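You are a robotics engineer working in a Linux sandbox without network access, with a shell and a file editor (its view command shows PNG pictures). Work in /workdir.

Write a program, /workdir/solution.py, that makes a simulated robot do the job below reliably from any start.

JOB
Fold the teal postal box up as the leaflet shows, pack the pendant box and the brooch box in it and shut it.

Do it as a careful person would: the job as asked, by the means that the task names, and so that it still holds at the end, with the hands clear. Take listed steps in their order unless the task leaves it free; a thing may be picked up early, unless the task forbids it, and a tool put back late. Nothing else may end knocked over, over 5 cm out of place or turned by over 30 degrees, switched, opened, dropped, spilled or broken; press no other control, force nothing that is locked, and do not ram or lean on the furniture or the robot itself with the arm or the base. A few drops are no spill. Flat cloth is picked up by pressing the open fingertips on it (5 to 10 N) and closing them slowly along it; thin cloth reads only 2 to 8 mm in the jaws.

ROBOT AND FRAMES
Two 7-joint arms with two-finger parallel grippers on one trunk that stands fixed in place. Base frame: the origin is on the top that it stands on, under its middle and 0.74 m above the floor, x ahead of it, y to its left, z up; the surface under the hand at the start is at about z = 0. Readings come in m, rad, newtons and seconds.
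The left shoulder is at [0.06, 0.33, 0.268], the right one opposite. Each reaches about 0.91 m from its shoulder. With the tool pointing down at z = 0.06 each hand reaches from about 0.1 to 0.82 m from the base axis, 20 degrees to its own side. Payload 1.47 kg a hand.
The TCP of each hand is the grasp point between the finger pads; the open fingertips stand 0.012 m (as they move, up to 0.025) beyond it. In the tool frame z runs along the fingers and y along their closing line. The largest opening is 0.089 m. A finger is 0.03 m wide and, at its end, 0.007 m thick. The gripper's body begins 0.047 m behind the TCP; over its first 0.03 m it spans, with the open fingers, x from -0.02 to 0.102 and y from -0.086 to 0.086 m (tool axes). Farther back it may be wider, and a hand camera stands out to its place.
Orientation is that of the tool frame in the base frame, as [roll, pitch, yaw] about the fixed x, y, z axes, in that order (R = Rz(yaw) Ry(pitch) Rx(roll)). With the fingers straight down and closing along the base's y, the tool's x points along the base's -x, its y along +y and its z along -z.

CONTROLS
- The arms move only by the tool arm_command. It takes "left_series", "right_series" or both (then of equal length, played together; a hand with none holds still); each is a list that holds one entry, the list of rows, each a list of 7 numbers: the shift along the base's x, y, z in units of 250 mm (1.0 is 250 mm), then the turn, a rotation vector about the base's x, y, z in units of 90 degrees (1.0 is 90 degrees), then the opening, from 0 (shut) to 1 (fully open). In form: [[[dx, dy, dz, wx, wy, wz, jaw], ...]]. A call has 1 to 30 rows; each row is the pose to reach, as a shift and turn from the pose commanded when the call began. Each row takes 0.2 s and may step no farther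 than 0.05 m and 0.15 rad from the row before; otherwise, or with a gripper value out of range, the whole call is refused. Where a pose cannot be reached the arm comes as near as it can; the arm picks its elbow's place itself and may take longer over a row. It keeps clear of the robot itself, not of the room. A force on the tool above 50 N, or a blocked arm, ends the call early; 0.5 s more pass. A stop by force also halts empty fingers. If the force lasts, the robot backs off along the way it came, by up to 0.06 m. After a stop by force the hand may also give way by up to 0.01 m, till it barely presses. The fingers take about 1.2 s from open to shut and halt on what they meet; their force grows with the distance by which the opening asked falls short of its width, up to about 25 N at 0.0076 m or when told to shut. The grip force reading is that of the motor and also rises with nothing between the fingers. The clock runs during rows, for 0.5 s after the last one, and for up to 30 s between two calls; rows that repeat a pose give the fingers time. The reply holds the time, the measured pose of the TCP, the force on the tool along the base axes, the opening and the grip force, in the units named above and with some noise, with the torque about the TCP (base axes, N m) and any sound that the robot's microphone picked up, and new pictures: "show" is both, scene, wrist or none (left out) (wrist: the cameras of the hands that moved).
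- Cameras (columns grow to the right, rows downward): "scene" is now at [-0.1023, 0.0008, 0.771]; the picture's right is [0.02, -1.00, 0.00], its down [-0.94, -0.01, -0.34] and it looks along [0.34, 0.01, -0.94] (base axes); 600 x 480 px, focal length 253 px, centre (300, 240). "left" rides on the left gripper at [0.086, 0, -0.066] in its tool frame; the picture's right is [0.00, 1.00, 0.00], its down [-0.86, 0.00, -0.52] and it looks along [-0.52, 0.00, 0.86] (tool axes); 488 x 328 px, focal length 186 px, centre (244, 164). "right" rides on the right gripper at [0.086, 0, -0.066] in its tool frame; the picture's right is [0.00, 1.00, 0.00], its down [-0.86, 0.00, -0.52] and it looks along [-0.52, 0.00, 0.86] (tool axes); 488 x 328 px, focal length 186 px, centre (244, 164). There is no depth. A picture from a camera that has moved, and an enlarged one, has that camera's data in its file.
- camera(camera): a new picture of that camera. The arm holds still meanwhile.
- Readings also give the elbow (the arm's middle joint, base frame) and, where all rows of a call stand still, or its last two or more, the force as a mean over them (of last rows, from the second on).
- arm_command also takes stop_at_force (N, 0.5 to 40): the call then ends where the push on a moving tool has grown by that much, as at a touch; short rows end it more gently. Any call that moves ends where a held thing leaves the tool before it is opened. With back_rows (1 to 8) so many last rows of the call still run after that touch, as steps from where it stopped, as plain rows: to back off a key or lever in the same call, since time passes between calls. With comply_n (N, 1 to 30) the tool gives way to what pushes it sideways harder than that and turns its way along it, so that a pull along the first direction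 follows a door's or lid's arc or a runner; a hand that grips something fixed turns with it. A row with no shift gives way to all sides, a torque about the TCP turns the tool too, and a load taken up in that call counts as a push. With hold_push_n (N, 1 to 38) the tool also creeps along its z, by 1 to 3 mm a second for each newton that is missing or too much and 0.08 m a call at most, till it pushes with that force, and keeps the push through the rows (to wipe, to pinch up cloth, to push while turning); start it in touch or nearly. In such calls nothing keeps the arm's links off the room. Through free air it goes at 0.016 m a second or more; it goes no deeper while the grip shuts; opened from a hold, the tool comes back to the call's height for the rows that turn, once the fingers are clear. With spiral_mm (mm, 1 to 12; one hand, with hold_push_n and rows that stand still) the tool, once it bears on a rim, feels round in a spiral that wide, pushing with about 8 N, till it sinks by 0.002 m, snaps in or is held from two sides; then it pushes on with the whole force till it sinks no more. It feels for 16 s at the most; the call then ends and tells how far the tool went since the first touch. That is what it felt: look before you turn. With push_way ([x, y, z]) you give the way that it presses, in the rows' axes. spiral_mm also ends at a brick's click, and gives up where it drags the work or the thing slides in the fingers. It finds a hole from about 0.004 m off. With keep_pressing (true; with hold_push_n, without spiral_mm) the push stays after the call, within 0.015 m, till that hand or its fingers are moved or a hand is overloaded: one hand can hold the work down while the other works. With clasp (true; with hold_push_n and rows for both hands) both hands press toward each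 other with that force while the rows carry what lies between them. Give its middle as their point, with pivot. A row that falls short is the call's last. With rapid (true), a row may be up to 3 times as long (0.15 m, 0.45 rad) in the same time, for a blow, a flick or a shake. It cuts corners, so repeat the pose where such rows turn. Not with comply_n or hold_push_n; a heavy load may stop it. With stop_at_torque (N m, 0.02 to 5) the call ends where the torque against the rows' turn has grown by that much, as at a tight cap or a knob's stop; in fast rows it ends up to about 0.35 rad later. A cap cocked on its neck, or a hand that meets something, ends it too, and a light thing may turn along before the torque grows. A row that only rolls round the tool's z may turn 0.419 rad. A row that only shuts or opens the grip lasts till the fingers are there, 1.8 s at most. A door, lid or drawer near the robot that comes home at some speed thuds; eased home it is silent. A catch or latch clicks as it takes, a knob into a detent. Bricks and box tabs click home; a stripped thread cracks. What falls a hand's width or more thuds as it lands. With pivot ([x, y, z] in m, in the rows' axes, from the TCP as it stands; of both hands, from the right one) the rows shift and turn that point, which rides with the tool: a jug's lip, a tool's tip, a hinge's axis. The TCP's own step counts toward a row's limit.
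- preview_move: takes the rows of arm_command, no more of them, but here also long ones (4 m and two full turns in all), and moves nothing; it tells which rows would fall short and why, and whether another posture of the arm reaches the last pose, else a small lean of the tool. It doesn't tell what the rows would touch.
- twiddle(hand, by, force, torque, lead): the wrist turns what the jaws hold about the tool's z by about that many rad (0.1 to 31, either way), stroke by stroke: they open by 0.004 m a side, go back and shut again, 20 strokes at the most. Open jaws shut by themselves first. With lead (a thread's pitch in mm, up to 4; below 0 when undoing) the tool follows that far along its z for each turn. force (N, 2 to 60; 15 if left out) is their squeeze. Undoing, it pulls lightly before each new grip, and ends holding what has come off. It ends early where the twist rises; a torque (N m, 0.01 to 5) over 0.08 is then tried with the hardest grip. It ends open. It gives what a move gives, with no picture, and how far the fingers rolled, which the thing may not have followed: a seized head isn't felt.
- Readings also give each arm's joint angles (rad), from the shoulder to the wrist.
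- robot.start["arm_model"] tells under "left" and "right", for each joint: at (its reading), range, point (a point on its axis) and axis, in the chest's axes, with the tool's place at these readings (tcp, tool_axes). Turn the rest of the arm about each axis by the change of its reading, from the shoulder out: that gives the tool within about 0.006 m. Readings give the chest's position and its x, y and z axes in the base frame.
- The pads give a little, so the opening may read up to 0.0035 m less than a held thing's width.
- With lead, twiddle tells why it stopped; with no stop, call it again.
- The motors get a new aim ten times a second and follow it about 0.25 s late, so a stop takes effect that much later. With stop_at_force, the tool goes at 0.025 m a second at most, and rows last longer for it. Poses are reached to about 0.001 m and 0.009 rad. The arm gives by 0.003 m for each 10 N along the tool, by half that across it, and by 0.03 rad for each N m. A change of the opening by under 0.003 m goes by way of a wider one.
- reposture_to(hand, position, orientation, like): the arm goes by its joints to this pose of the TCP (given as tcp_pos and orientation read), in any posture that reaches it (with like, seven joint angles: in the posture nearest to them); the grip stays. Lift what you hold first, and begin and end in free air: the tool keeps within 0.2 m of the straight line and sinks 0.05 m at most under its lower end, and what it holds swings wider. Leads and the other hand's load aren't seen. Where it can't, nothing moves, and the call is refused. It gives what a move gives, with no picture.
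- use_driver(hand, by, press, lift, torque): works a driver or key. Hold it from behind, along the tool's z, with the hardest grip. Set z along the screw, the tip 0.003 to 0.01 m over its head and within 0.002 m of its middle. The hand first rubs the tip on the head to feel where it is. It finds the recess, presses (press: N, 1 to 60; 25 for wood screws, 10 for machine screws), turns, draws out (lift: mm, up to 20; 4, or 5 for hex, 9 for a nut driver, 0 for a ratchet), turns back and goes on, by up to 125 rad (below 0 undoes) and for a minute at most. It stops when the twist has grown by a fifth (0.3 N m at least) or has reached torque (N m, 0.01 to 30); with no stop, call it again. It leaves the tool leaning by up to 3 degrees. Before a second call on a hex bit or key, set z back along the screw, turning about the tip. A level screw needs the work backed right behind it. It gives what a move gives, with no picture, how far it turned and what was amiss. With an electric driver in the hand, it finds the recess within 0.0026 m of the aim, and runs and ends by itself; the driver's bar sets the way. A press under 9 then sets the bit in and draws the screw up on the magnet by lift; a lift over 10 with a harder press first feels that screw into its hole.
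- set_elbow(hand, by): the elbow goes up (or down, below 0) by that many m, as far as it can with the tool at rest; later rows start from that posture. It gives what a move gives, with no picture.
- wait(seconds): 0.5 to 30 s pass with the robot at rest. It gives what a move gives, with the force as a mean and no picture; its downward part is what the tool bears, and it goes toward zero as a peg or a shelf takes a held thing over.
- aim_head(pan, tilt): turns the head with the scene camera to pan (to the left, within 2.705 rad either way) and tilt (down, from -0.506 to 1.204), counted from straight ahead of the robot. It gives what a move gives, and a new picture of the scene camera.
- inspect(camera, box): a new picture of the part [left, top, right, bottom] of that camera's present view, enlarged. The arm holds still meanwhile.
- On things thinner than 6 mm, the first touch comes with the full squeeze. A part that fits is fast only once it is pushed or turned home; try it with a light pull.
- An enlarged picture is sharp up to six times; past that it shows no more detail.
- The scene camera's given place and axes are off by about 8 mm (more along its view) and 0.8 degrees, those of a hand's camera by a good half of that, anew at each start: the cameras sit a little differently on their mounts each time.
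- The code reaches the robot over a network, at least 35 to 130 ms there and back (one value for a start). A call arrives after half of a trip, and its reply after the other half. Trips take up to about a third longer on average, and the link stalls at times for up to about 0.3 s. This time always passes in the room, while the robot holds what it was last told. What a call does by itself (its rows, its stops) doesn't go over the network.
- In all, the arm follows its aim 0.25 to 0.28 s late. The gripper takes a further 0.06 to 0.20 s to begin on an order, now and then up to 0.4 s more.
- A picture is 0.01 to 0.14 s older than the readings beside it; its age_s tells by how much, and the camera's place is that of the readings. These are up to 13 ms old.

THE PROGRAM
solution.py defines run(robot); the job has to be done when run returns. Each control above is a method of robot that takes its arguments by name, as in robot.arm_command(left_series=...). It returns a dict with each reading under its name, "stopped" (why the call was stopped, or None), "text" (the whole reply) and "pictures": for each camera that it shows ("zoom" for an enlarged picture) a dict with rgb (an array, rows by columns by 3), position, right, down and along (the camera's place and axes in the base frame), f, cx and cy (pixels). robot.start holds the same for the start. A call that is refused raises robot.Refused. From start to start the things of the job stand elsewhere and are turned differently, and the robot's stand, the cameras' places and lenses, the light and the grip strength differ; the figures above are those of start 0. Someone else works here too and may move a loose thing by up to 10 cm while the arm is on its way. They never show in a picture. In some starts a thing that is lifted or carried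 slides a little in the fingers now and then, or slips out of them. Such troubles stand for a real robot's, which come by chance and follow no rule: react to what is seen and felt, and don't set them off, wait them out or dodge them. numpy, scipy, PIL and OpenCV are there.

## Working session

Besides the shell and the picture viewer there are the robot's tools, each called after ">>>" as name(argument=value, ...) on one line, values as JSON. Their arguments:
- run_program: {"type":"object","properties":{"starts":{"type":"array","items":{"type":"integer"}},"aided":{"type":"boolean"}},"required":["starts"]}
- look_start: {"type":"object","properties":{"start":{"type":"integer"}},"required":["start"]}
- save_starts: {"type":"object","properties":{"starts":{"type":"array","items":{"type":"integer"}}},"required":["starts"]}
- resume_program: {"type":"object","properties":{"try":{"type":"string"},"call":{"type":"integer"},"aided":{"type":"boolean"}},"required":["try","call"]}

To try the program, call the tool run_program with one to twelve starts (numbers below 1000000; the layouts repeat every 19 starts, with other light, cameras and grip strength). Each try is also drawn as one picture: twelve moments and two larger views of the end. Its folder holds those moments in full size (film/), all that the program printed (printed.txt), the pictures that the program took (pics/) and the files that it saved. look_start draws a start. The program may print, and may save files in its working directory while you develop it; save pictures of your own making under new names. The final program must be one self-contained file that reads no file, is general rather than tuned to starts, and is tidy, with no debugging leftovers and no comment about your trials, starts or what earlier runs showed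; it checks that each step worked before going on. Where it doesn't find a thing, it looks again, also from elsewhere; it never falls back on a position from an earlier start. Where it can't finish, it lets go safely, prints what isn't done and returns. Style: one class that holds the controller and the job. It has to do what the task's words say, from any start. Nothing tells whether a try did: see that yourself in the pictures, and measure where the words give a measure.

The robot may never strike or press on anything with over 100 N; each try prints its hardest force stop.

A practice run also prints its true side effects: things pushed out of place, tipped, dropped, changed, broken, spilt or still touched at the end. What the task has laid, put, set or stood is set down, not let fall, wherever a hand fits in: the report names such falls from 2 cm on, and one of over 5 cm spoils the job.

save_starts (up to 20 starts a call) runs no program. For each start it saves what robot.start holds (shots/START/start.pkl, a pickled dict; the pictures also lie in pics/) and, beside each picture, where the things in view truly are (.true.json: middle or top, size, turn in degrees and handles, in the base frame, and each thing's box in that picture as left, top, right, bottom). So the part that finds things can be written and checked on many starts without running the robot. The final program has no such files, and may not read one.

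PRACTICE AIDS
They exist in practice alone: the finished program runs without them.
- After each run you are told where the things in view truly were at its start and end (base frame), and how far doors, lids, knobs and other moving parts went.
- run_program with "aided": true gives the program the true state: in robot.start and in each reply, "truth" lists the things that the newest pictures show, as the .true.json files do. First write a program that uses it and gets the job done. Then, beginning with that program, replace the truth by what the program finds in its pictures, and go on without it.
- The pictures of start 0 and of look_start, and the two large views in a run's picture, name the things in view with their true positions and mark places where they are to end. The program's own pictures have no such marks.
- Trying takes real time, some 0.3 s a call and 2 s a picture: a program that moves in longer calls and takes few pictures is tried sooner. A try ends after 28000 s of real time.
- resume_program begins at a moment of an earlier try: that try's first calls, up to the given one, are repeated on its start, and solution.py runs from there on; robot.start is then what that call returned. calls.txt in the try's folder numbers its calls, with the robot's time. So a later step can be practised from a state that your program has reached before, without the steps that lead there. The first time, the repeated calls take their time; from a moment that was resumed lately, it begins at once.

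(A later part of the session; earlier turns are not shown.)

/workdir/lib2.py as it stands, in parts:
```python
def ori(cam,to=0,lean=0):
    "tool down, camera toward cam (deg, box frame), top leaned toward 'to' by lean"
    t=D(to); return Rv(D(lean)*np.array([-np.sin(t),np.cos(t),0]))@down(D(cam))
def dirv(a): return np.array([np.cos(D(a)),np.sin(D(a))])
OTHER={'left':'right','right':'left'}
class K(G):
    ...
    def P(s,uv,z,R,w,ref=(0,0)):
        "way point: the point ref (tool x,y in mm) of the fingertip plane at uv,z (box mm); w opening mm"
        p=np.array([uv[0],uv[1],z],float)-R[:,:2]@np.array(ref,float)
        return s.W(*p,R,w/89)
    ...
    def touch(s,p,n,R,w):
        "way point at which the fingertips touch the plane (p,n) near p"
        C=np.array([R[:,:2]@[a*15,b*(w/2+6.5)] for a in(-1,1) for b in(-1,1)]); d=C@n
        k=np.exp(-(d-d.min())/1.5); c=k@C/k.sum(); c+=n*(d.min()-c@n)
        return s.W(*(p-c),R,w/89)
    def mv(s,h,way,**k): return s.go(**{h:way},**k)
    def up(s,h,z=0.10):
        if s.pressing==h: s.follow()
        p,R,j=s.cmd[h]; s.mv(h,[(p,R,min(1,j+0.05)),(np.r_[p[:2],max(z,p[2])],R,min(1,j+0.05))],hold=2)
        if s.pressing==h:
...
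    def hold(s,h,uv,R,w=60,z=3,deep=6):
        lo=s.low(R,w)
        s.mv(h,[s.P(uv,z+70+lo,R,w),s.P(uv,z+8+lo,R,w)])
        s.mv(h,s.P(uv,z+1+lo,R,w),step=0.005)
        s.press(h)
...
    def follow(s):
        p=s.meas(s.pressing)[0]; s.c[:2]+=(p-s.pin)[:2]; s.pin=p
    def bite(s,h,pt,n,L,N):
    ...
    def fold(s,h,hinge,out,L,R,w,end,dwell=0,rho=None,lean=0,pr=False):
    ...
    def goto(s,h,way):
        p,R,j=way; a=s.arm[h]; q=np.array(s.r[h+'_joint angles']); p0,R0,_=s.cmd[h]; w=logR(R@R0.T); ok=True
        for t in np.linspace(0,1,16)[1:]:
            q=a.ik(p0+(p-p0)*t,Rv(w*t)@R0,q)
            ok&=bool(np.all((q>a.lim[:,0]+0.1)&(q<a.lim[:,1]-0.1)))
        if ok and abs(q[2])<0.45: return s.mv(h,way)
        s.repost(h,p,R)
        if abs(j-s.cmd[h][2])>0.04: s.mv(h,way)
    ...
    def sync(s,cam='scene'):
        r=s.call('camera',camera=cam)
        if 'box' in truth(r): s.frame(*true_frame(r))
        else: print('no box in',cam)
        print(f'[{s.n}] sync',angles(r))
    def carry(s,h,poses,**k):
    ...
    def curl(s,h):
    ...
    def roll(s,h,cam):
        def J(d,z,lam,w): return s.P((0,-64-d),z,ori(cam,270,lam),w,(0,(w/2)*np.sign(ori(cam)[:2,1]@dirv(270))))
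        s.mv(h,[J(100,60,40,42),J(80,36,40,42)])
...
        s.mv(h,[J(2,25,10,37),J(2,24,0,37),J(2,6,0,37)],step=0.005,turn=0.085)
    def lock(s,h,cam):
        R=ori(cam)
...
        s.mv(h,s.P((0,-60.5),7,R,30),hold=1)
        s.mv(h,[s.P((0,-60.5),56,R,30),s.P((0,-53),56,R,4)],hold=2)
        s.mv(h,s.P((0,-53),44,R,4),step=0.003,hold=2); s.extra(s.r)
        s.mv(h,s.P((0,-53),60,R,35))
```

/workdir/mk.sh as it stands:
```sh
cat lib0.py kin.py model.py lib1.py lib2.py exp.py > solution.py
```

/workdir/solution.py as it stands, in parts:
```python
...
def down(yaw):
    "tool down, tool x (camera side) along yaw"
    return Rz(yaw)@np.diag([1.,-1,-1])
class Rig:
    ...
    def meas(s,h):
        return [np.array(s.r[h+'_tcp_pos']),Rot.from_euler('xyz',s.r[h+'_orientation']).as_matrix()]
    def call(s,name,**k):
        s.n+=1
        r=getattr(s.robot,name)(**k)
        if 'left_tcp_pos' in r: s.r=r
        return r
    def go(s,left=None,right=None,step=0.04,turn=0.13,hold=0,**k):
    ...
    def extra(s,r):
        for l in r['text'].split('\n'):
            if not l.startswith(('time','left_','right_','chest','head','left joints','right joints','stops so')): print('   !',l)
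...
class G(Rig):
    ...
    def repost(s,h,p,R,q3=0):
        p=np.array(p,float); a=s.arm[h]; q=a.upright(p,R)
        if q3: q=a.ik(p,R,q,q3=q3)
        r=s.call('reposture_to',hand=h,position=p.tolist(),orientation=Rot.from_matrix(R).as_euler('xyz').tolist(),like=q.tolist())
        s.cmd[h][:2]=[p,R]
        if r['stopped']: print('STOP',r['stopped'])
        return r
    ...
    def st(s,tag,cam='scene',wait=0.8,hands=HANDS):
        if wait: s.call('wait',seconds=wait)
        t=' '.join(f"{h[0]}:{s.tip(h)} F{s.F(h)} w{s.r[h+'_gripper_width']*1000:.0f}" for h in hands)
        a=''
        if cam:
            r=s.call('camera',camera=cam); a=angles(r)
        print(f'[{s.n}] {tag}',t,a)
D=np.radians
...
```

```bash
cd /workdir; cat lib0.py lib1.py lib2.py exp.py
```

```text
import numpy as np, pickle, time, re
from scipy.spatial.transform import Rotation as Rot
np.set_printoptions(precision=4, suppress=True, linewidth=200)
HANDS=('left','right')
def Rz(a): return Rot.from_rotvec([0,0,a]).as_matrix()
def Rv(v): return Rot.from_rotvec(v).as_matrix()
def down(yaw):
    "tool down, tool x (camera side) along yaw"
    return Rz(yaw)@np.diag([1.,-1,-1])
class Rig:
    def __init__(s,robot):
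        s.robot=robot; s.r=robot.start; s.cmd={}; s.n=0
        for h in HANDS: s.cmd[h]=s.meas(h)+[min(1,s.r[h+'_gripper_width']/0.089)]
    def meas(s,h):
        return [np.array(s.r[h+'_tcp_pos']),Rot.from_euler('xyz',s.r[h+'_orientation']).as_matrix()]
    def call(s,name,**k):
        s.n+=1
        r=getattr(s.robot,name)(**k)
        if 'left_tcp_pos' in r: s.r=r
        return r
    def go(s,left=None,right=None,step=0.04,turn=0.13,hold=0,**k):
        "left/right: lists of (p,R,jaw) way points (None keeps)"
        W={h:w for h,w in (('left',left),('right',right)) if w is not None}
        W={h:(w if isinstance(w,list) else [w]) for h,w in W.items()}
        cur={h:list(s.cmd[h]) for h in W}; rows={h:[] for h in W}
        for i in range(max(map(len,W.values()))):
            n=1; tg={}
            for h in W:
                w=W[h][min(i,len(W[h])-1)]
                tg[h]=[c if x is None else np.array(x,float) for c,x in zip(cur[h],w)]
                n=max(n,np.linalg.norm(tg[h][0]-cur[h][0])/step,np.linalg.norm(Rot.from_matrix(tg[h][1]@cur[h][1].T).as_rotvec())/turn)
            n=int(np.ceil(n-1e-9))
            for h in W:
                w=Rot.from_matrix(tg[h][1]@cur[h][1].T).as_rotvec()
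                for j in range(1,n+1):
                    t=j/n; rows[h].append([cur[h][0]*(1-t)+tg[h][0]*t,Rv(w*t)@cur[h][1],float(cur[h][2]*(1-t)+tg[h][2]*t)])
                cur[h]=tg[h]
        for h in W: rows[h]+= [rows[h][-1]]*hold
        for h in W:
            j=s.cmd[h][2]; rows[h]=[list(x) for x in rows[h]]
            for i,x in enumerate(rows[h]):
                run=x[2]
                if abs(x[2]-j)>=0.04 and not 0<abs(rows[h][-1][2]-x[2])<0.04: j=x[2]
                x[2]=j
        N=len(next(iter(rows.values()))); show=k.pop('show',None); a=0; again=0
        while a<N:
            kk=dict(k); b=min(N,a+30)
            if show and b==N: kk['show']=show
            for h in rows:
                p0,R0,_=s.cmd[h]
                kk[h+'_series']=[[[*((p-p0)/0.25).tolist(),*(Rot.from_matrix(R@R0.T).as_rotvec()/(np.pi/2)).tolist(),float(np.clip(j,0,1))] for p,R,j in rows[h][a:b]]]
            r=s.call('arm_command',**kk)
            if not r['stopped']:
                for h in rows: s.cmd[h]=list(rows[h][b-1])
                for h in rows:
                    if max(abs(x) for x in r[h+'_joint angles'][::2])>3.03: raise RuntimeError(f'{h} at limit {r[h+"_joint angles"]}')
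                a=b; continue
            print('STOP',s.n,r['stopped'][:70])
            want={h:list(s.cmd[h]) for h in HANDS}
            i=min(b-1,a+max(0,int(re.search(r'row (\d+)',r['stopped']).group(1))-1))
            s.call('wait',seconds=0.6)
            for h in HANDS:
                if h!=s.pressing: s.cmd[h][:2]=s.meas(h)
            print('    ',s.r['left_force'],s.r['right_force'])
            if 'held thing' not in r['stopped'] or again>3: raise RuntimeError(r['stopped'])
            again+=1
            for h in rows: s.cmd[h][2]=rows[h][i][2]
            s.go(**{h:tuple(rows[h][i] if h in rows else want[h]) for h in HANDS if h!=s.pressing},step=0.01)
            a=i+1
        return r
    def rep(s,tag=''):
        out=f'[{s.n}] {tag} t={s.r["time"]}'
        for h in HANDS:
            p,R=s.meas(h); e=(p-s.cmd[h][0])*1000
            out+=f'\n   {h[0]} p={p} err={e.round(1)} ea={np.linalg.norm(Rot.from_matrix(R@s.cmd[h][1].T).as_rotvec()):.3f} F={s.r[h+"_force"]} w={s.r[h+"_gripper_width"]} q={s.r[h+"_joint angles"]}'
        print(out)
    def extra(s,r):
        for l in r['text'].split('\n'):
            if not l.startswith(('time','left_','right_','chest','head','left joints','right joints','stops so')): print('   !',l)
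def tiplen(jaw):
    return 0.012+np.sqrt(0.055**2-(0.035465-0.0445*(1-jaw))**2)-0.042039
def truth(r):
    return {t['name'].replace('teal postal box','').strip() or 'box':t for t in r.get('truth',[])}
LAST={}
def angles(r):
    T=truth(r); T0=T
    T={k:t for k,t in T.items() if 'now' not in t or abs(t['now']-LAST.get(k,0))>1.4}
    LAST.update({k:t['now'] for k,t in T.items() if 'now' in t})
    s=', '.join(f"{''.join(w[0] for w in k.split()) if k not in('lid','left lid wing','right lid wing') else k.replace(' lid ','').replace('eft','').replace('ight','')}={t['now']:.0f}" for k,t in sorted(T.items()) if 'now' in t)
    if 'box' in T: s+=" | "+' '.join(f"{x*1000:.0f}" for x in T['box']['centre'])+f" y{T['box']['yaw']:.0f} t{T['box']['tilt']}"
    return s
class G(Rig):
    def __init__(s,robot,m=None):
        super().__init__(robot)
        m=MODEL
        s.arm={'left':Arm(m['left'],1),'right':Arm(m['right'],-1)}
    def repost(s,h,p,R,q3=0):
        p=np.array(p,float); a=s.arm[h]; q=a.upright(p,R)
        if q3: q=a.ik(p,R,q,q3=q3)
        r=s.call('reposture_to',hand=h,position=p.tolist(),orientation=Rot.from_matrix(R).as_euler('xyz').tolist(),like=q.tolist())
        s.cmd[h][:2]=[p,R]
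        if r['stopped']: print('STOP',r['stopped'])
        return r
    def frame(s,x,y,yaw):
        s.c=np.array([x,y,0.]); s.yaw=yaw; s.B=Rz(yaw)
    def W(s,u,v,z,R,jaw):
        "way point from the fingertip middle in box coordinates (mm)"
        Rw=s.B@R
        return (s.c+s.B@np.array([u,v,z])/1000-Rw[:,2]*tiplen(jaw),Rw,jaw)
    def tip(s,h):
        p,R=s.meas(h); return (s.B.T@(p+R[:,2]*tiplen(s.r[h+'_gripper_width']/0.089)-s.c)*1000).round(1)
    def F(s,h): return (s.B.T@np.array(s.r[h+'_force'])).round(1)
    def st(s,tag,cam='scene',wait=0.8,hands=HANDS):
        if wait: s.call('wait',seconds=wait)
        t=' '.join(f"{h[0]}:{s.tip(h)} F{s.F(h)} w{s.r[h+'_gripper_width']*1000:.0f}" for h in hands)
        a=''
        if cam:
            r=s.call('camera',camera=cam); a=angles(r)
        print(f'[{s.n}] {tag}',t,a)
D=np.radians
def true_frame(r):
    T=truth(r); b=T['box']; c=np.array(b['centre'][:2]); yaw=D(b['yaw'])
    M={'left side':(-86.5,0),'right side':(86.5,0),'back wall':(0,64),'front wall':(0,-64)}
    ax=[]
    A=[(0,0)];Bp=[c]
    for k,m in M.items():
        if k in T: A.append(m); Bp.append(T[k]['pivot'][:2])
    A=np.array(A)/1000; Bp=np.array(Bp); R=Rz(yaw)[:2,:2]
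    c=(Bp-A@R.T).mean(0)
    return c[0],c[1],yaw
def ori(cam,to=0,lean=0):
    "tool down, camera toward cam (deg, box frame), top leaned toward 'to' by lean"
    t=D(to); return Rv(D(lean)*np.array([-np.sin(t),np.cos(t),0]))@down(D(cam))
def dirv(a): return np.array([np.cos(D(a)),np.sin(D(a))])
OTHER={'left':'right','right':'left'}
class K(G):
    pressing=None
    def P(s,uv,z,R,w,ref=(0,0)):
        "way point: the point ref (tool x,y in mm) of the fingertip plane at uv,z (box mm); w opening mm"
        p=np.array([uv[0],uv[1],z],float)-R[:,:2]@np.array(ref,float)
        return s.W(*p,R,w/89)
    def low(s,R,w):
        return abs(R[2,0])*15+abs(R[2,1])*(w/2+6.5)
    def face(s,R,w,n):
        a,b=n@R[:2,:2]
        return (-15*np.sign(a),0) if abs(a)>abs(b) else (0,-(w/2+6.5)*np.sign(b))
    def touch(s,p,n,R,w):
        "way point at which the fingertips touch the plane (p,n) near p"
        C=np.array([R[:,:2]@[a*15,b*(w/2+6.5)] for a in(-1,1) for b in(-1,1)]); d=C@n
        k=np.exp(-(d-d.min())/1.5); c=k@C/k.sum(); c+=n*(d.min()-c@n)
        return s.W(*(p-c),R,w/89)
    def mv(s,h,way,**k): return s.go(**{h:way},**k)
    def up(s,h,z=0.10):
        if s.pressing==h: s.follow()
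        p,R,j=s.cmd[h]; s.mv(h,[(p,R,min(1,j+0.05)),(np.r_[p[:2],max(z,p[2])],R,min(1,j+0.05))],hold=2)
        if s.pressing==h:
            s.pressing=None; e=s.meas(h)[0]-s.cmd[h][0]; s.cmd[h][0]=s.cmd[h][0]+e
    def hold(s,h,uv,R,w=60,z=3,deep=6):
        lo=s.low(R,w)
        s.mv(h,[s.P(uv,z+70+lo,R,w),s.P(uv,z+8+lo,R,w)])
        s.mv(h,s.P(uv,z+1+lo,R,w),step=0.005)
        s.press(h)
    def press(s,h,N=28):
        s.mv(h,(None,None,None),hold=5,hold_push_n=N,keep_pressing=True,push_way=[0,0,-1]); s.pressing=h; s.pin=s.meas(h)[0]
    def follow(s):
        p=s.meas(s.pressing)[0]; s.c[:2]+=(p-s.pin)[:2]; s.pin=p
    def bite(s,h,pt,n,L,N):
        "press the finger sides on a flat edge; returns edge place and interference"
        s.mv(h,[pt(L+8,60),pt(L+8,8)])
        s.mv(h,pt(L+8,-0.5),step=0.004,hold=1); f0=s.F(h)[:2]@n; t0=s.tip(h)[:2]@n
        for r in (L-3,L-6,L-9):
            s.mv(h,pt(r,-0.5),step=0.003,hold=1)
            if s.F(h)[:2]@n-f0>3: break
        else: raise RuntimeError('no edge')
        rc=L+8+s.tip(h)[:2]@n-t0; d=N/1.6
        s.mv(h,[pt(rc-d,-2.5),pt(rc-d,3.5)],step=0.002,hold=1); f=s.F(h)[:2]@n-f0
        print(f'   bite edge {rc-L:.1f} f {f:.1f} z {s.tip(h)[2]}')
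        return rc-L,d+np.clip((N-f)/1.6,-2,3)
    def crack(s,h,hinge,out,L,R,w=25,N=12,top=38,pr=False):
        n=dirv(out); hinge=np.array(hinge,float)
        ref=s.face(R,w,n)
        def pt(r,z): return s.P(hinge+n*r,z,R,w,ref)
        e,d=s.bite(h,pt,n,L,N); dz=np.clip(3.5-s.tip(h)[2],-2,3)
        s.mv(h,[pt(L*np.cos(a)+e-d,dz+L*np.sin(a)) for a in D(np.linspace(7,top,7))],step=0.002)
        f=s.F(h)[:2]@n; print(f'   top f {f:.1f} z {s.tip(h)[2]}')
        if f<3: raise RuntimeError('slipped')
        s.mv(h,[pt(L+5+e,L*np.sin(D(top))-2),pt(L+5+e,1.5)],step=0.006)
        t0=s.tip(h)[:2]@n; f0=s.F(h)[:2]@n
        for r in (L+e-4,L+e-7,L+e-10,L+e-13):
            s.mv(h,pt(r,1.5),step=0.003,hold=1)
            if s.F(h)[:2]@n-f0>2: break
        else: raise RuntimeError('no edge')
        e2=L+5+e+s.tip(h)[:2]@n-t0-L*np.cos(D(16))
        print(f'   regrab e {e2:.1f} f {s.F(h)[:2]@n:.1f} holder shift {(s.B.T@(s.meas(s.pressing)[0]-s.pin))[:2]@n*1000:.1f}')
        return e2
    def fold(s,h,hinge,out,L,R,w,end,dwell=0,rho=None,lean=0,pr=False):
        n=dirv(out); rho=rho or L-12; e=s.crack(h,hinge,out,L,R,w); hinge=np.array(hinge,float)+n*e
        ref=s.face(R,w,n)
        def pt(th):
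            t=D(th)
            if th<=90: return s.P(hinge+n*(L*np.cos(t)+1.5*np.sin(t)-np.interp(th,(20,60),(2.5,0))),L*np.sin(t)-np.interp(th,(50,90),(L*0.24,L-rho)),R,w,ref)
            return s.touch(np.r_[hinge+n*(rho*np.cos(t)+1.5*np.sin(t)),1.5+rho*np.sin(t)-1.5*np.cos(t)],np.r_[n*np.sin(t),-np.cos(t)],Rv(D(lean*min(1,(th-90)/30))*np.array([-n[1],n[0],0]))@R,w)
        s.mv(h,[pt(a) for a in list(range(20,int(end),10))+[end]],step=0.01)
        if pr: s.st('folded',h,hands=(h,))
        if dwell: s.call('wait',seconds=dwell)
        s.mv(h,[pt(a) for a in np.arange(end-15,75,-15)]+[s.P(hinge+n*25,L-10,R,w,ref),s.P(hinge+n*28,L+25,R,w,ref)],step=0.02)
    def goto(s,h,way):
        p,R,j=way; a=s.arm[h]; q=np.array(s.r[h+'_joint angles']); p0,R0,_=s.cmd[h]; w=logR(R@R0.T); ok=True
        for t in np.linspace(0,1,16)[1:]:
            q=a.ik(p0+(p-p0)*t,Rv(w*t)@R0,q)
            ok&=bool(np.all((q>a.lim[:,0]+0.1)&(q<a.lim[:,1]-0.1)))
        if ok and abs(q[2])<0.45: return s.mv(h,way)
        s.repost(h,p,R)
        if abs(j-s.cmd[h][2])>0.04: s.mv(h,way)
    def ear(s,h,su,sv,R,end=140,w=8,rho=38,z=12,dwell=0,pr=False):
        hinge=np.array([su*89.,sv*61.])
        C=np.array([R[:2,:2]@[a*15,b*(w/2+6.5)] for a in(-1,1) for b in(-1,1)]+[R[:2,:2]@[a*8,b*(w/2+12.5)] for a in(-1,1) for b in(-1,1)])
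        def pt(ph,gap=0,z=z):
            t=D(ph); d=np.array([-su*np.sin(t),sv*np.cos(t)]); n=np.array([su*np.cos(t),sv*np.sin(t)])
            return s.P(hinge+d*rho+n*(1.5+gap-(C@n).min()),z,R,w)
        s.mv(h,[pt(0,22,75),pt(0,22)])
        s.mv(h,[pt(a) for a in list(range(0,int(end),15))+[end]],step=0.012)
        if pr: s.st('ear in',h,hands=(h,))
        if dwell: s.call('wait',seconds=dwell)
        s.mv(h,[pt(a) for a in np.arange(end-20,55,-20)]+[pt(50),pt(50,0,75)],step=0.025)
    def sync(s,cam='scene'):
        r=s.call('camera',camera=cam)
        if 'box' in truth(r): s.frame(*true_frame(r))
        else: print('no box in',cam)
        print(f'[{s.n}] sync',angles(r))
    def carry(s,h,poses,**k):
        "move the gripped box through poses (x,y,yaw deg)"
        p,R,j=s.cmd[h]; pb=s.B.T@(p-s.c); Rb=s.B.T@R; way=[]
        cur=np.array([s.c[0],s.c[1],np.degrees(s.yaw)])
        for t in poses:
            t=np.array(t,float); n=int(max(1,abs(t[2]-cur[2])/7))
            for i in range(1,n+1):
                x=cur+(t-cur)*i/n; B=Rz(D(x[2])); way.append((np.r_[x[:2],0]+B@pb,B@Rb,j))
            cur=t
        s.mv(h,way,step=0.02,**k); s.frame(cur[0],cur[1],D(cur[2]))
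    def curl(s,h):
        R=ori(270); w=25
        def chain(th,al,rho):
            p=np.array([0,1.5])+45.2*dirv(th)+6.5*dirv(th+al/2)+rho*dirv(th+al)+1.5*dirv(th+al-90)
            return -64-p[0],p[1]
        def pt(v,z,R=R): return s.P((0,v),z,R,w,(-15,0))
        e,d=s.bite(h,lambda r,z:pt(-64-r,z),dirv(270),94.5,9); dz=np.clip(3.5-s.tip(h)[2],-2,3)
        way=[]
        for th in (3,6,9,12,16,20,25,30):
            v,z=chain(th,2*th,43); way.append(pt(v-e+d*np.interp(th,(10,25),(1,0.6)),z+dz-max(0,th-10)*0.5,ori(270,270,max(0,th-12)*0.8)))
        s.mv(h,way,step=0.003); print('   curl',s.F(h))
        if s.F(h)[1]>-1.2: raise RuntimeError('slipped')
        R=ori(270,270,20)
        s.mv(h,[pt(-85,66,R),pt(-50,68,R),pt(-36,62,R)],step=0.006)
        s.mv(h,[pt(-50,72,R),pt(-90,72,R),pt(-150,70,R),pt(-165,90,R)],step=0.015)
    def roll(s,h,cam):
        def J(d,z,lam,w): return s.P((0,-64-d),z,ori(cam,270,lam),w,(0,(w/2)*np.sign(ori(cam)[:2,1]@dirv(270))))
        s.mv(h,[J(100,60,40,42),J(80,36,40,42)])
        s.mv(h,[J(30,36,40,42),J(12,36,40,42),J(7,36,40,42),J(3.5,36,40,42),J(3.5,30,38,42),J(3.5,24,35,42),J(2.5,26,26,42),J(2,26,18,38),J(2,26,14,33)],step=0.009,turn=0.085)
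        s.mv(h,[J(2,25,10,37),J(2,24,0,37),J(2,6,0,37)],step=0.005,turn=0.085)
    def lock(s,h,cam):
        R=ori(cam)
        s.mv(h,[s.P((0,-52),6,R,28),s.P((0,-57),6,R,18),s.P((0,-60),7,R,0)],step=0.002,hold=4); print('lock w',s.r[h+'_gripper_width'])
        s.mv(h,s.P((0,-60.5),7,R,30),hold=1)
        s.mv(h,[s.P((0,-60.5),56,R,30),s.P((0,-53),56,R,4)],hold=2)
        s.mv(h,s.P((0,-53),44,R,4),step=0.003,hold=2); s.extra(s.r)
        s.mv(h,s.P((0,-53),60,R,35))
def run(robot):
    g=K(robot); g.sync('left')
    h,o='right','left'
    g.go(left=g.P((150,25),140,ori(0),36),right=g.P((-130,-120),140,ori(230),25))
    g.repost('left',*g.P((100,25),140,ori(90),36)[:2])
    g.go(left=g.P((0,25),100,ori(90),36),right=g.P((0,-181),100,ori(270),25))
    g.hold(o,(0,25),ori(90,90,25),w=36)
    g.curl(h); g.follow(); print(g.c); g.sync(o); print(g.c); g.pin=g.meas(o)[0]; g.roll(h,0); g.up(o,0.06); g.lock(h,0); g.sync(o)
    g.mv(h,[g.P((0,-60.5),56,ori(0),35),g.P((0,-60.5),20,ori(0),35)]); g.mv(h,g.P((0,-60.5),20,ori(0),0),hold=3)
    g.up(o,0.14); g.mv(o,(np.array([0.27,0.18,0.16]),down(D(190)),25/89))
    g.carry(h,[(0.33,-0.04,103),(0.33,-0.06,50),(0.30,-0.08,0)])
    g.mv(h,g.P((0,-60.5),20,ori(0),35),hold=1); g.up(h,0.12)
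    g.mv(o,g.P((-80,170),100,ori(180),25)); g.mv(h,g.P((100,170),100,ori(0),25)); g.sync('right')
    for h,su,end in (('right',1,165),('left',-1,170)):
        o=OTHER[h]; out=90-90*su
        g.hold(o,(-40*su,172),ori(out+180,out+180,12))
        g.fold(h,(82*su,181),out,36.5,ori(out),25,end,dwell=0,lean=10,pr=True)
        g.st('wing',h,hands=())
        g.up(o)
        if su==1: g.go(right=g.P((70,172),90,ori(0),25),left=g.P((-140,181),90,ori(180),25))
    g.go(right=g.P((70,40),130,ori(0),25),left=g.P((-30,250),130,ori(180),25))
    g.goto('left',g.P((0,286),130,ori(90),25)); g.goto('right',g.P((0,100),130,ori(-90),25)); g.sync('left')
    h,o='left','right'
    g.hold(o,(0,145),ori(-90,-90,22))
    g.fold(h,(0,227),90,37,ori(90),25,178,dwell=10,lean=20,pr=True)
    g.up(o); g.sync(h); g.rep()
```

```bash
cd /workdir; grep -n -A14 "def roll" runs/024_start18/solution.py; cat kin.py; ls runs; ls runs/024_start18; cat runs/024_start18/printed.txt | cut -c1-250
```

```text
274:    def roll(s,h,cam):
275-        def J(d,z,lam,w): return s.P((0,-64-d),z,ori(cam,270,lam),w,(0,(w/2)*np.sign(ori(cam)[:2,1]@dirv(270))))
276-        s.mv(h,[J(100,60,40,42),J(80,36,40,42)])
277-        s.mv(h,[J(30,36,40,42),J(12,36,40,42),J(7,36,40,42),J(3.5,36,40,42),J(3.5,30,38,42),J(3.5,24,35,42),J(2.5,26,26,42),J(2,26,18,38),J(2,25,9,34),J(2,24,0,30),J(2,18,0,30),J(2,12,0,30),J(2,6,0,30)],step=0.009,turn=0.085)
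278-    def lock(s,h,cam):
279-        R=ori(cam)
280-        s.mv(h,[s.P((0,-57),6,R,18),s.P((0,-60),7,R,0)],step=0.002,hold=4); print('lock w',s.r[h+'_gripper_width'])
281-        s.mv(h,s.P((0,-60.5),7,R,30),hold=1)
282-        s.mv(h,[s.P((0,-60.5),56,R,30),s.P((0,-53),56,R,4)],hold=2)
283-        s.mv(h,s.P((0,-53),44,R,4),step=0.003,hold=2); s.extra(s.r)
284-        s.mv(h,s.P((0,-53),60,R,35))
285-def run(robot):
286-    g=K(robot); g.sync('left')
287-    h,o='right','left'
288-    g.go(left=g.P((150,25),140,ori(0),36),right=g.P((-130,-120),140,ori(230),25))
def rodr(a,t):
    K=np.array([[0,-a[2],a[1]],[a[2],0,-a[0]],[-a[1],a[0],0]])
    return np.eye(3)+np.sin(t)*K+(1-np.cos(t))*K@K
def logR(R):
    return Rot.from_matrix(R).as_rotvec()
class Arm:
    def __init__(s,m,side):
        s.P=np.array(m['point'])+[0,0,0.268]; s.A=np.array(m['axis']); s.A/=np.linalg.norm(s.A,axis=1)[:,None]
        s.at=np.array(m['at']); s.lim=np.array(m['range']); s.tcp=np.array(m['tcp'])+[0,0,0.268]; s.R0=np.array(m['tool_axes']).T; s.side=side
    def fk(s,q):
        R=np.eye(3); t=np.zeros(3); P=np.zeros((7,3)); A=np.zeros((7,3))
        for i in range(7):
            P[i]=R@s.P[i]+t; A[i]=R@s.A[i]
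            Ri=rodr(s.A[i],q[i]-s.at[i]); t=t+R@(s.P[i]-Ri@s.P[i]); R=R@Ri
        return P,A,R@s.tcp+t,R@s.R0
    def jac(s,q):
        P,A,p,R=s.fk(q)
        return np.vstack([np.cross(A,p-P).T,A.T]),p,R
    def ik(s,p,R,q,q3=None,n=60):
        q=np.array(q,float)
        for _ in range(n):
            J,p0,R0=s.jac(q); e=np.r_[p-p0,logR(R@R0.T)]
            if q3 is not None:
                J=np.vstack([J,np.eye(7)[2]]); e=np.r_[e,q3-q[2]]
            if np.abs(e).max()<1e-5: break
            dq=J.T@np.linalg.solve(J@J.T+1e-6*np.eye(len(e)),e)
            q+=dq*min(1,0.3/np.abs(dq).max())
        return q
    def upright(s,p,R):
        "solution with the elbow in the upright plane"
        w=p-R[:,2]*0.247; az=np.arctan2(w[1]-0.33*s.side,w[0]-0.06)
        yaw=np.arctan2(R[1,0],R[0,0]); rel=(yaw-az+np.pi)%(2*np.pi)-np.pi
        return s.ik(p,R,[-s.side*az,-0.1,0,2.3,0,0.9,s.side*rel],q3=0)
    def elbow_out(s,q):
        P,A,_,_=s.fk(q); return P[3]+s.side*A[3]*0.075
002_start1
003_start0
004_start0
005_start18
006_start18
007_start18
008_start18
009_start18
010_start18
011_start18
012_start18
013_start18
014_start18
015_start18
016_start18
017_start18
018_start18
019_start18
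020_start18
021_start18
022_start18
023_start18
024_start18
025_start18
calls.txt
film
film.png
pics
printed.txt
solution.py
[1] sync lbe=70, lfe=72, ls=79, rbe=70, rfe=71, rs=79 | 292 -21 2 y102 t0
   bite edge 1.5 f 7.5 z 5.9
   curl [-1.4 -2.8  0.1]
[15] sync fw=31, iw=2, ls=77, rs=77, wt=42 | 292 -24 1 y102 t0
STOP 17 stopped in row 22 (right hand): the held thing left the tool; the comm
     [-3.8, 5.6, 29.3] [-0.3, -0.1, 0.7]
STOP 19 stopped in row 2 (right hand): the held thing left the tool; the comma
     [-3.5, 5.9, 28.0] [-2.1, 0.3, 2.0]
lock w 0.0093
   ! heard: click, click
[29] sync fw=89, iw=98, lfe=90, ls=89, rfe=90, rs=89, wt=81 | 292 -24 2 y102 t0
[39] sync  | 301 -81 2 y0 t0
   bite edge 0.1 f 11.0 z 4.1
   top f 10.9 z 20.4
[49] cracked r:[128.2 178.2  20.6] F[ 9.9 -1.6  2.2] w24 rwing=33 | 299 -82 2 y-1 t0
[53] folded r:[ 69.3 179.6   8. ] F[1.7 1.  2.1] w24 rwing=165 | 299 -82 2 y-1 t0
[56] wing  rwing=89 | 299 -82 2 y-1 t0
   bite edge -0.1 f 11.3 z 0.7
   top f 9.3 z 20.4
[68] cracked l:[-122.2  183.5   20.5] F[-8.4  0.9  0.3] w25 lwing=33 | 305 -79 2 y-1 t0
[72] folded l:[-46.5 179.    7.2] F[ 0.2 -0.4 -0.3] w25 lwing=12 | 305 -79 2 y-1 t0
[75] wing   | 305 -79 2 y-1 t0
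Traceback (most recent call last):
  File "solution.py", line 307, in run
    g.go(right=g.P((0,120),100,ori(-85),25),left=g.P((0,286),100,ori(90),25))
    ~~~~^^^^^^^^^^^^^^^^^^^^^^^^^^^^^^^^^^^^^^^^^^^^^^^^^^^^^^^^^^^^^^^^^^^^^
  File "solution.py", line 56, in go
    if max(abs(x) for x in r[h+'_joint angles'][::2])>3.03: raise RuntimeError(f'{h} at limit {r[h+"_joint angles"]}')
                                                            ^^^^^^^^^^^^^^^^^^^^^^^^^^^^^^^^^^^^^^^^^^^^^^^^^^^^^^^^^^
RuntimeError: left at limit [2.061, -2.025, -1.094, 2.71, -1.333, 2.176, -3.067]
```

View /workdir/start0/pics/000_scene.png

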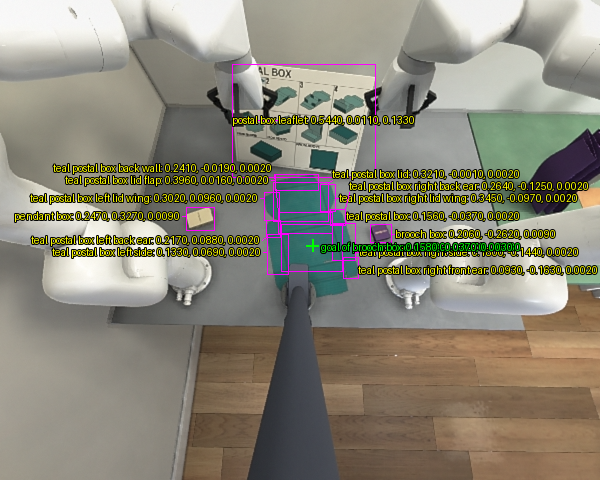

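```bash
cd /workdir; python3 - <<'E'
import re
s=open('lib2.py').read()
a=s.index("    def roll(s,h,cam)")
old=open('runs/024_start18/solution.py').read()
b=old.index("    def roll(s,h,cam)"); c=old.index("def run(robot)")
open('lib2.py','w').write(s[:a]+old[b:c])
E
cat > exp.py <<'E'
def run(robot):
    g=K(robot); g.sync('left')
    h,o='right','left'
    g.go(left=g.P((150,25),140,ori(0),36),right=g.P((-130,-120),140,ori(230),25))
    g.repost('left',*g.P((100,25),140,ori(90),36)[:2])
    g.go(left=g.P((0,25),100,ori(90),36),right=g.P((0,-181),100,ori(270),25))
    g.hold(o,(0,25),ori(90,90,25),w=36)
    g.curl(h); g.follow(); g.sync(o); g.pin=g.meas(o)[0]; g.roll(h,0); g.up(o,0.06); g.lock(h,0); g.sync(o)
    g.mv(h,[g.P((0,-60.5),56,ori(0),35),g.P((0,-60.5),20,ori(0),35)]); g.mv(h,g.P((0,-60.5),20,ori(0),0),hold=3)
    g.up(o,0.14); g.mv(o,(np.array([0.27,0.18,0.16]),down(D(190)),25/89))
    g.carry(h,[(0.33,-0.04,103),(0.33,-0.06,50),(0.30,-0.08,0)])
    g.mv(h,g.P((0,-60.5),20,ori(0),35),hold=1); g.up(h,0.12)
    g.mv(o,g.P((-80,170),100,ori(180),25)); g.mv(h,g.P((100,170),100,ori(0),25)); g.sync('right')
    for h,su,end in (('right',1,160),('left',-1,160)):
        o=OTHER[h]; out=90-90*su
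        g.hold(o,(-40*su,172),ori(out+180,out+180,12))
        g.fold(h,(82*su,181),out,36.5,ori(out),25,end,dwell=0,lean=10)
        g.up(o); g.sync(h)
        if su==1: g.go(right=g.P((70,172),90,ori(0),25),left=g.P((-140,181),90,ori(180),25))
    g.go(right=g.P((70,40),130,ori(0),25),left=g.P((-30,250),130,ori(180),25))
    g.goto('left',g.P((0,286),130,ori(90),25)); g.goto('right',g.P((0,100),130,ori(-90),25)); g.sync('left')
    h,o='left','right'
    g.hold(o,(0,145),ori(-90,-90,22))
    g.fold(h,(0,227),90,37,ori(90),25,165,dwell=0,lean=20,pr=True)
    g.up(o); g.sync(h)
    # raise the lid
    R=ori(0,270,25)
    g.goto(o,g.P((0,-62),130,ori(0),30))
    g.mv(o,[g.P((0,-61),70,R,30,(0,-15)),g.P((0,-61),51,R,30,(0,-15))],step=0.01); g.press(o,18); g.st('holder',o)
    R=ori(90); w=25
    def pt(v,z,R=R): return g.P((0,v),z,R,w,(-15,0))
    e,d=g.bite(h,lambda r,z:pt(64+r,z),dirv(90),164.5,6)
    g.mv(h,[pt(64+164.5*np.cos(a)+e-d*(1-a/1.2),max(3,164.5*np.sin(a)-20*a)) for a in D(np.arange(4,41,4))],step=0.008); g.st('40',h)
    g.mv(h,[pt(64+164.5*np.cos(a)+e,164.5*np.sin(a)-20) for a in D(np.arange(50,91,10))],step=0.012); g.st('90',o)
    def lid(a,r=95,lean=0): 
        t=D(a); return g.touch(np.array([0,64-r*np.sin(t)+1.5*np.cos(t),46.8+r*np.cos(t)+1.5*np.sin(t)]),np.array([0,np.cos(t),np.sin(t)]),ori(90,90,lean),w)
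    g.mv(h,[lid(a,95,a*0.4) for a in (10,20,30,40,50)],step=0.012); g.st('140',o)
    g.up(o,0.06); g.mv(o,g.P((0,-200),110,ori(0,270,25),30)); g.st('free',o)
    for aa in ((60,70),(75,),(80,),(85,),(90,)):
        g.mv(h,[lid(a,95,20) for a in aa],step=0.006); g.extra(g.r); g.st(str(aa),o,hands=(h,))
    g.mv(h,lid(91.5,95,20),step=0.002,hold=3); g.extra(g.r); g.st('pressed','scene',hands=(h,))
    g.up(h,0.15); g.st('end',o); g.call('wait',seconds=10); g.st('end','scene',hands=())
E
sh mk.sh
```

```text
(no output)
```

>>> resume_program(try="023_start18", call=59, aided=true)

```text
start 18: the program crashed; ended at 181 s after 21 calls; force stops 1, the hardest at 50 N; side effects: postal inner is still touched; postal roll is still touched; picture: runs/026_start18/film.png
truly, at the start (base frame, m): teal postal box middle [0.188, -0.045, 0.002], turned 101.0 degrees; pendant box middle [0.24, -0.261, 0.009], turned -153.0 degrees; teal postal box inside top [0.186, -0.045, 0.003], turned 101.0 degrees; brooch box middle [0.301, 0.28, 0.009], turned 22.0 degrees; teal postal box left front ear middle [0.297, -0.135, 0.002], turned to -0.0 degrees (shut 90.0, open 0.0); teal postal box inner wall middle [0.324, -0.018, 0.002], turned to -0.0 degrees (shut 90.0, open 0.0); teal postal box right front ear middle [0.255, 0.079, 0.002], turned to -0.0 degrees (shut 90.0, open 0.0); teal postal box wall top middle [0.299, -0.023, 0.002], turned to -0.0 degrees (shut 90.0, open 0.0); teal postal box front wall middle [0.273, -0.028, 0.002], turned to -0.0 degrees (shut 90.0, open 0.0); teal postal box left side middle [0.209, -0.152, 0.002], turned to 0.0 degrees (shut 90.0, open 0.0); teal postal box right side middle [0.167, 0.062, 0.002], turned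 to 0.0 degrees (shut 90.0, open 0.0); teal postal box left back ear middle [0.125, -0.169, 0.002], turned to 0.0 degrees (shut 90.0, open 0.0); teal postal box back wall middle [0.103, -0.062, 0.002], turned to -0.0 degrees (shut 90.0, open 0.0); teal postal box right back ear middle [0.082, 0.045, 0.002], turned to 0.0 degrees (shut 90.0, open 0.0)
truly, at the end (base frame, m): teal postal box middle [0.294, -0.022, 0.001], turned 103.0 degrees; pendant box middle [0.24, -0.261, 0.009], turned -153.0 degrees; teal postal box inside top [0.292, -0.022, 0.003], turned 103.0 degrees; brooch box middle [0.301, 0.28, 0.009], turned 22.0 degrees; teal postal box wall top middle [0.353, -0.009, 0.046], turned to 96.3 degrees (shut 90.0, open 0.0); teal postal box front wall middle [0.356, -0.008, 0.024], turned to 90.1 degrees (shut 90.0, open 0.0); teal postal box inner wall middle [0.341, -0.011, 0.025], turned to 60.5 degrees (shut 90.0, open 0.0); teal postal box left front ear middle [0.366, -0.065, 0.024], turned to 89.6 degrees (shut 90.0, open 0.0); teal postal box right front ear middle [0.341, 0.048, 0.024], turned to 89.6 degrees (shut 90.0, open 0.0); teal postal box back wall middle [0.209, -0.041, 0.002], turned to -0.0 degrees (shut 90.0, open 0.0); teal postal box right back ear middle [0.212, 0.024, 0.024], turned to 69.4 degrees (shut 90.0, open 0.0); teal postal box left back ear middle [0.24, -0.098, 0.024], turned to 69.9 degrees (shut 90.0, open 0.0); teal postal box right side middle [0.275, 0.063, 0.024], turned to 90.0 degrees (shut 90.0, open 0.0); teal postal box left side middle [0.313, -0.106, 0.024], turned to 90.0 degrees (shut 90.0, open 0.0); teal postal box lid middle [0.13, -0.059, 0.002], turned to -0.0 degrees (shut 90.0, open 0.0); teal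 postal box right lid wing middle [0.106, 0.037, 0.002], turned to 0.2 degrees (shut 90.0, open 0.0)
truly, parts that move: teal postal box left front ear turns from 90 (shut) to 0 (open) degrees: -0 at the start, -0 to 92 on the way, 89.6 at the end; teal postal box inner wall turns from 90 (shut) to 0 (open) degrees: -0 at the start, -0 to 60.5 on the way, 60.5 at the end; teal postal box right front ear turns from 90 (shut) to 0 (open) degrees: -0 at the start, -0 to 92.1 on the way, 89.6 at the end; teal postal box wall top turns from 90 (shut) to 0 (open) degrees: -0 at the start, -0 to 97 on the way, 96.3 at the end; teal postal box front wall turns from 90 (shut) to 0 (open) degrees: -0 at the start, -0 to 90.6 on the way, 90.1 at the end; teal postal box left side turns from 90 (shut) to 0 (open) degrees: 0 at the start, 0 to 90.2 on the way, 90 at the end; teal postal box right side turns from 90 (shut) to 0 (open) degrees: 0 at the start, 0 to 90 on the way, 90 at the end; teal postal box left back ear turns from 90 (shut) to 0 (open) degrees: 0 at the start, 0 to 70.1 on the way, 69.9 at the end
[1] sync lbe=70, lfe=72, ls=79, rbe=70, rfe=71, rs=79 | 292 -21 2 y102 t0
   bite edge 1.4 f 7.9 z 6.1
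   curl [-1.7 -3.8  1. ]
[15] sync fw=19, wt=47 | 292 -23 1 y102 t0
lock w 0.0379
STOP 20 stopped in row 2 (right hand): the force on the tool passed its limit 
     [-0.5, -0.3, 0.4] [-1.6, -2.9, 6.2]
Traceback (most recent call last):
  File "solution.py", line 310, in run
    g.curl(h); g.follow(); g.sync(o); g.pin=g.meas(o)[0]; g.roll(h,0); g.up(o,0.06); g.lock(h,0); g.sync(o)
                                                                                     ~~~~~~^^^^^
  File "solution.py", line 299, in lock
    s.mv(h,s.P((0,-60.5),7,R,30),hold=1)
    ~~~~^^^^^^^^^^^^^^^^^^^^^^^^^^^^^^^^
  File "solution.py", line 188, in mv
    def mv(s,h,way,**k): return s.go(**{h:way},**k)
                                ~~~~^^^^^^^^^^^^^^^
  File "solution.py", line 65, in go
    if 'held thing' not in r['stopped'] or again>3: raise RuntimeError(r['stopped'])
                                                    ^^^^^^^^^^^^^^^^^^^^^^^^^^^^^^^^
RuntimeError: stopped in row 2 (right hand): the force on the tool passed its limit at 50 N (the readings are from after the stop); the commanded pose is now the measured one
```

```bash
cd /workdir; ls runs/026_start18/film runs/026_start18/pics; cat runs/026_start18/calls.txt | tail -25 | cut -c1-200
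```

```text
runs/026_start18/film:
00_131s.png
01_139s.png
02_139s.png
03_147s.png
04_147s.png
05_158s.png
06_158s.png
07_168s.png
08_168s.png
09_178s.png
10_178s.png
11_181s.png

runs/026_start18/pics:
082_left.json
082_left.png
083_left.json
083_left.png
100_left.json
100_left.png
56 128.5 s arm_command
57 130.8 s arm_command
58 132.4 s arm_command
59 131.1 s camera
60 131.2 s camera
61 133.2 s arm_command
62 139.1 s reposture_to
63 140.9 s arm_command
64 142.7 s arm_command
65 143.7 s arm_command
66 145.5 s arm_command
67 146.8 s arm_command
68 148.2 s arm_command
69 149.8 s arm_command
70 151.6 s arm_command
71 158.2 s arm_command
72 161.4 s arm_command
73 164.4 s arm_command
74 164.5 s camera
75 168.4 s arm_command
76 173.6 s arm_command
77 174.9 s arm_command
78 177.5 s arm_command
79 179.6 s arm_command
80 180.7 s wait
```

View /workdir/runs/026_start18/film.png

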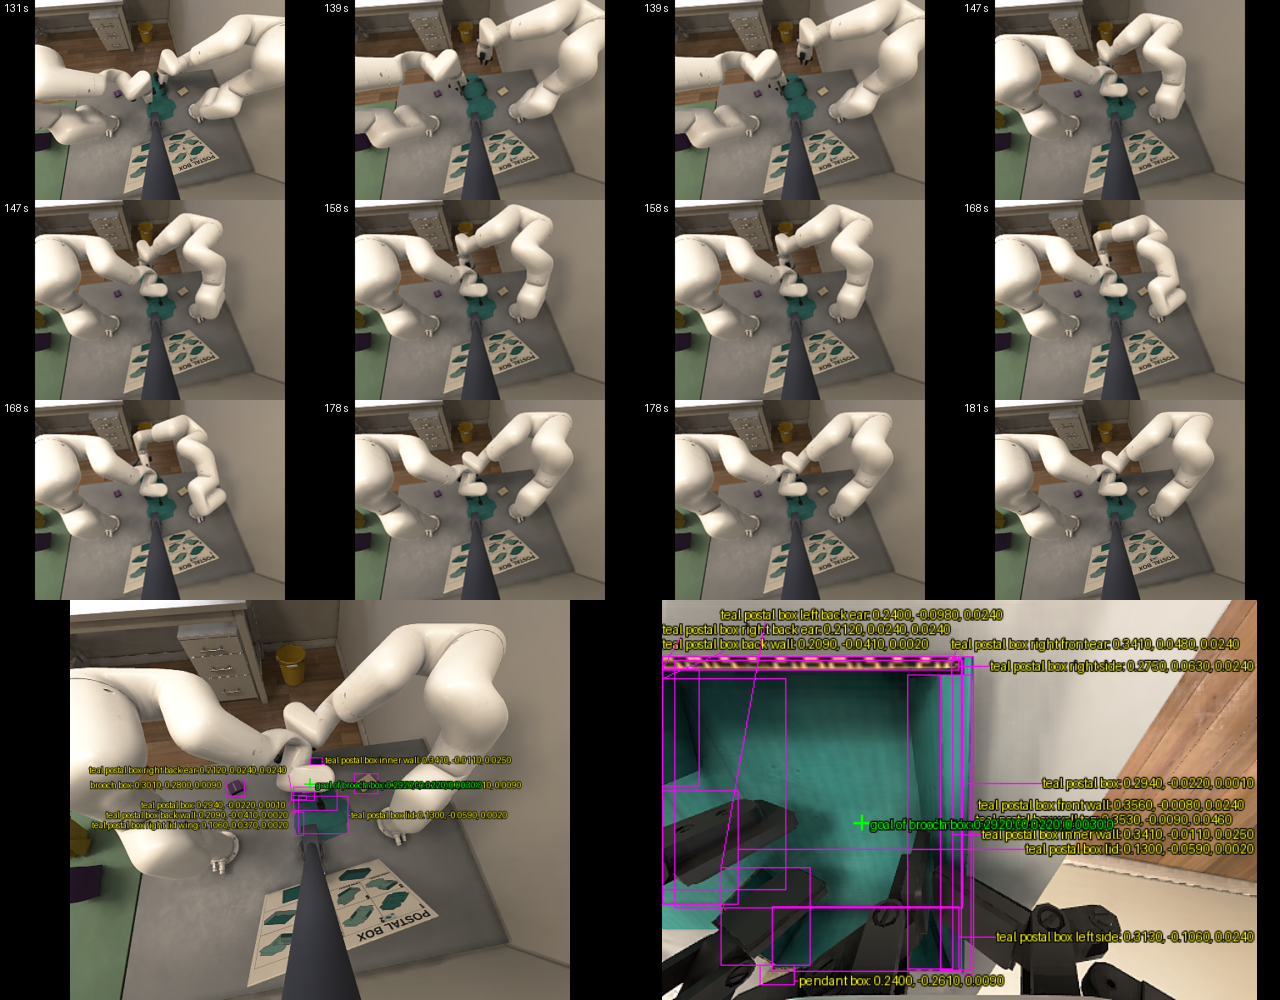

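```bash
cd /workdir; python3 - <<'E'
s=open('lib2.py').read()
s=s.replace("s.mv(h,[J(100,60,40,42),J(80,36,40,42)])","s.mv(h,[J(122,50,40,42),J(120,14,40,42)]); s.mv(h,[J(100,14,40,42),J(85,23,40,42),J(60,36,40,42)],step=0.012)")
s=s.replace("J(2,18,0,30),J(2,12,0,30),J(2,6,0,30)]","J(2,18,0,30),J(2,12,0,26),J(2,6,0,26)]")
s=s.replace("print('lock w',s.r[h+'_gripper_width'])","print('lock w',s.r[h+'_gripper_width'])\n        if s.r[h+'_gripper_width']>0.012: raise RuntimeError('not locked')")
open('lib2.py','w').write(s)
E
sh mk.sh
```

```text
(no output)
```

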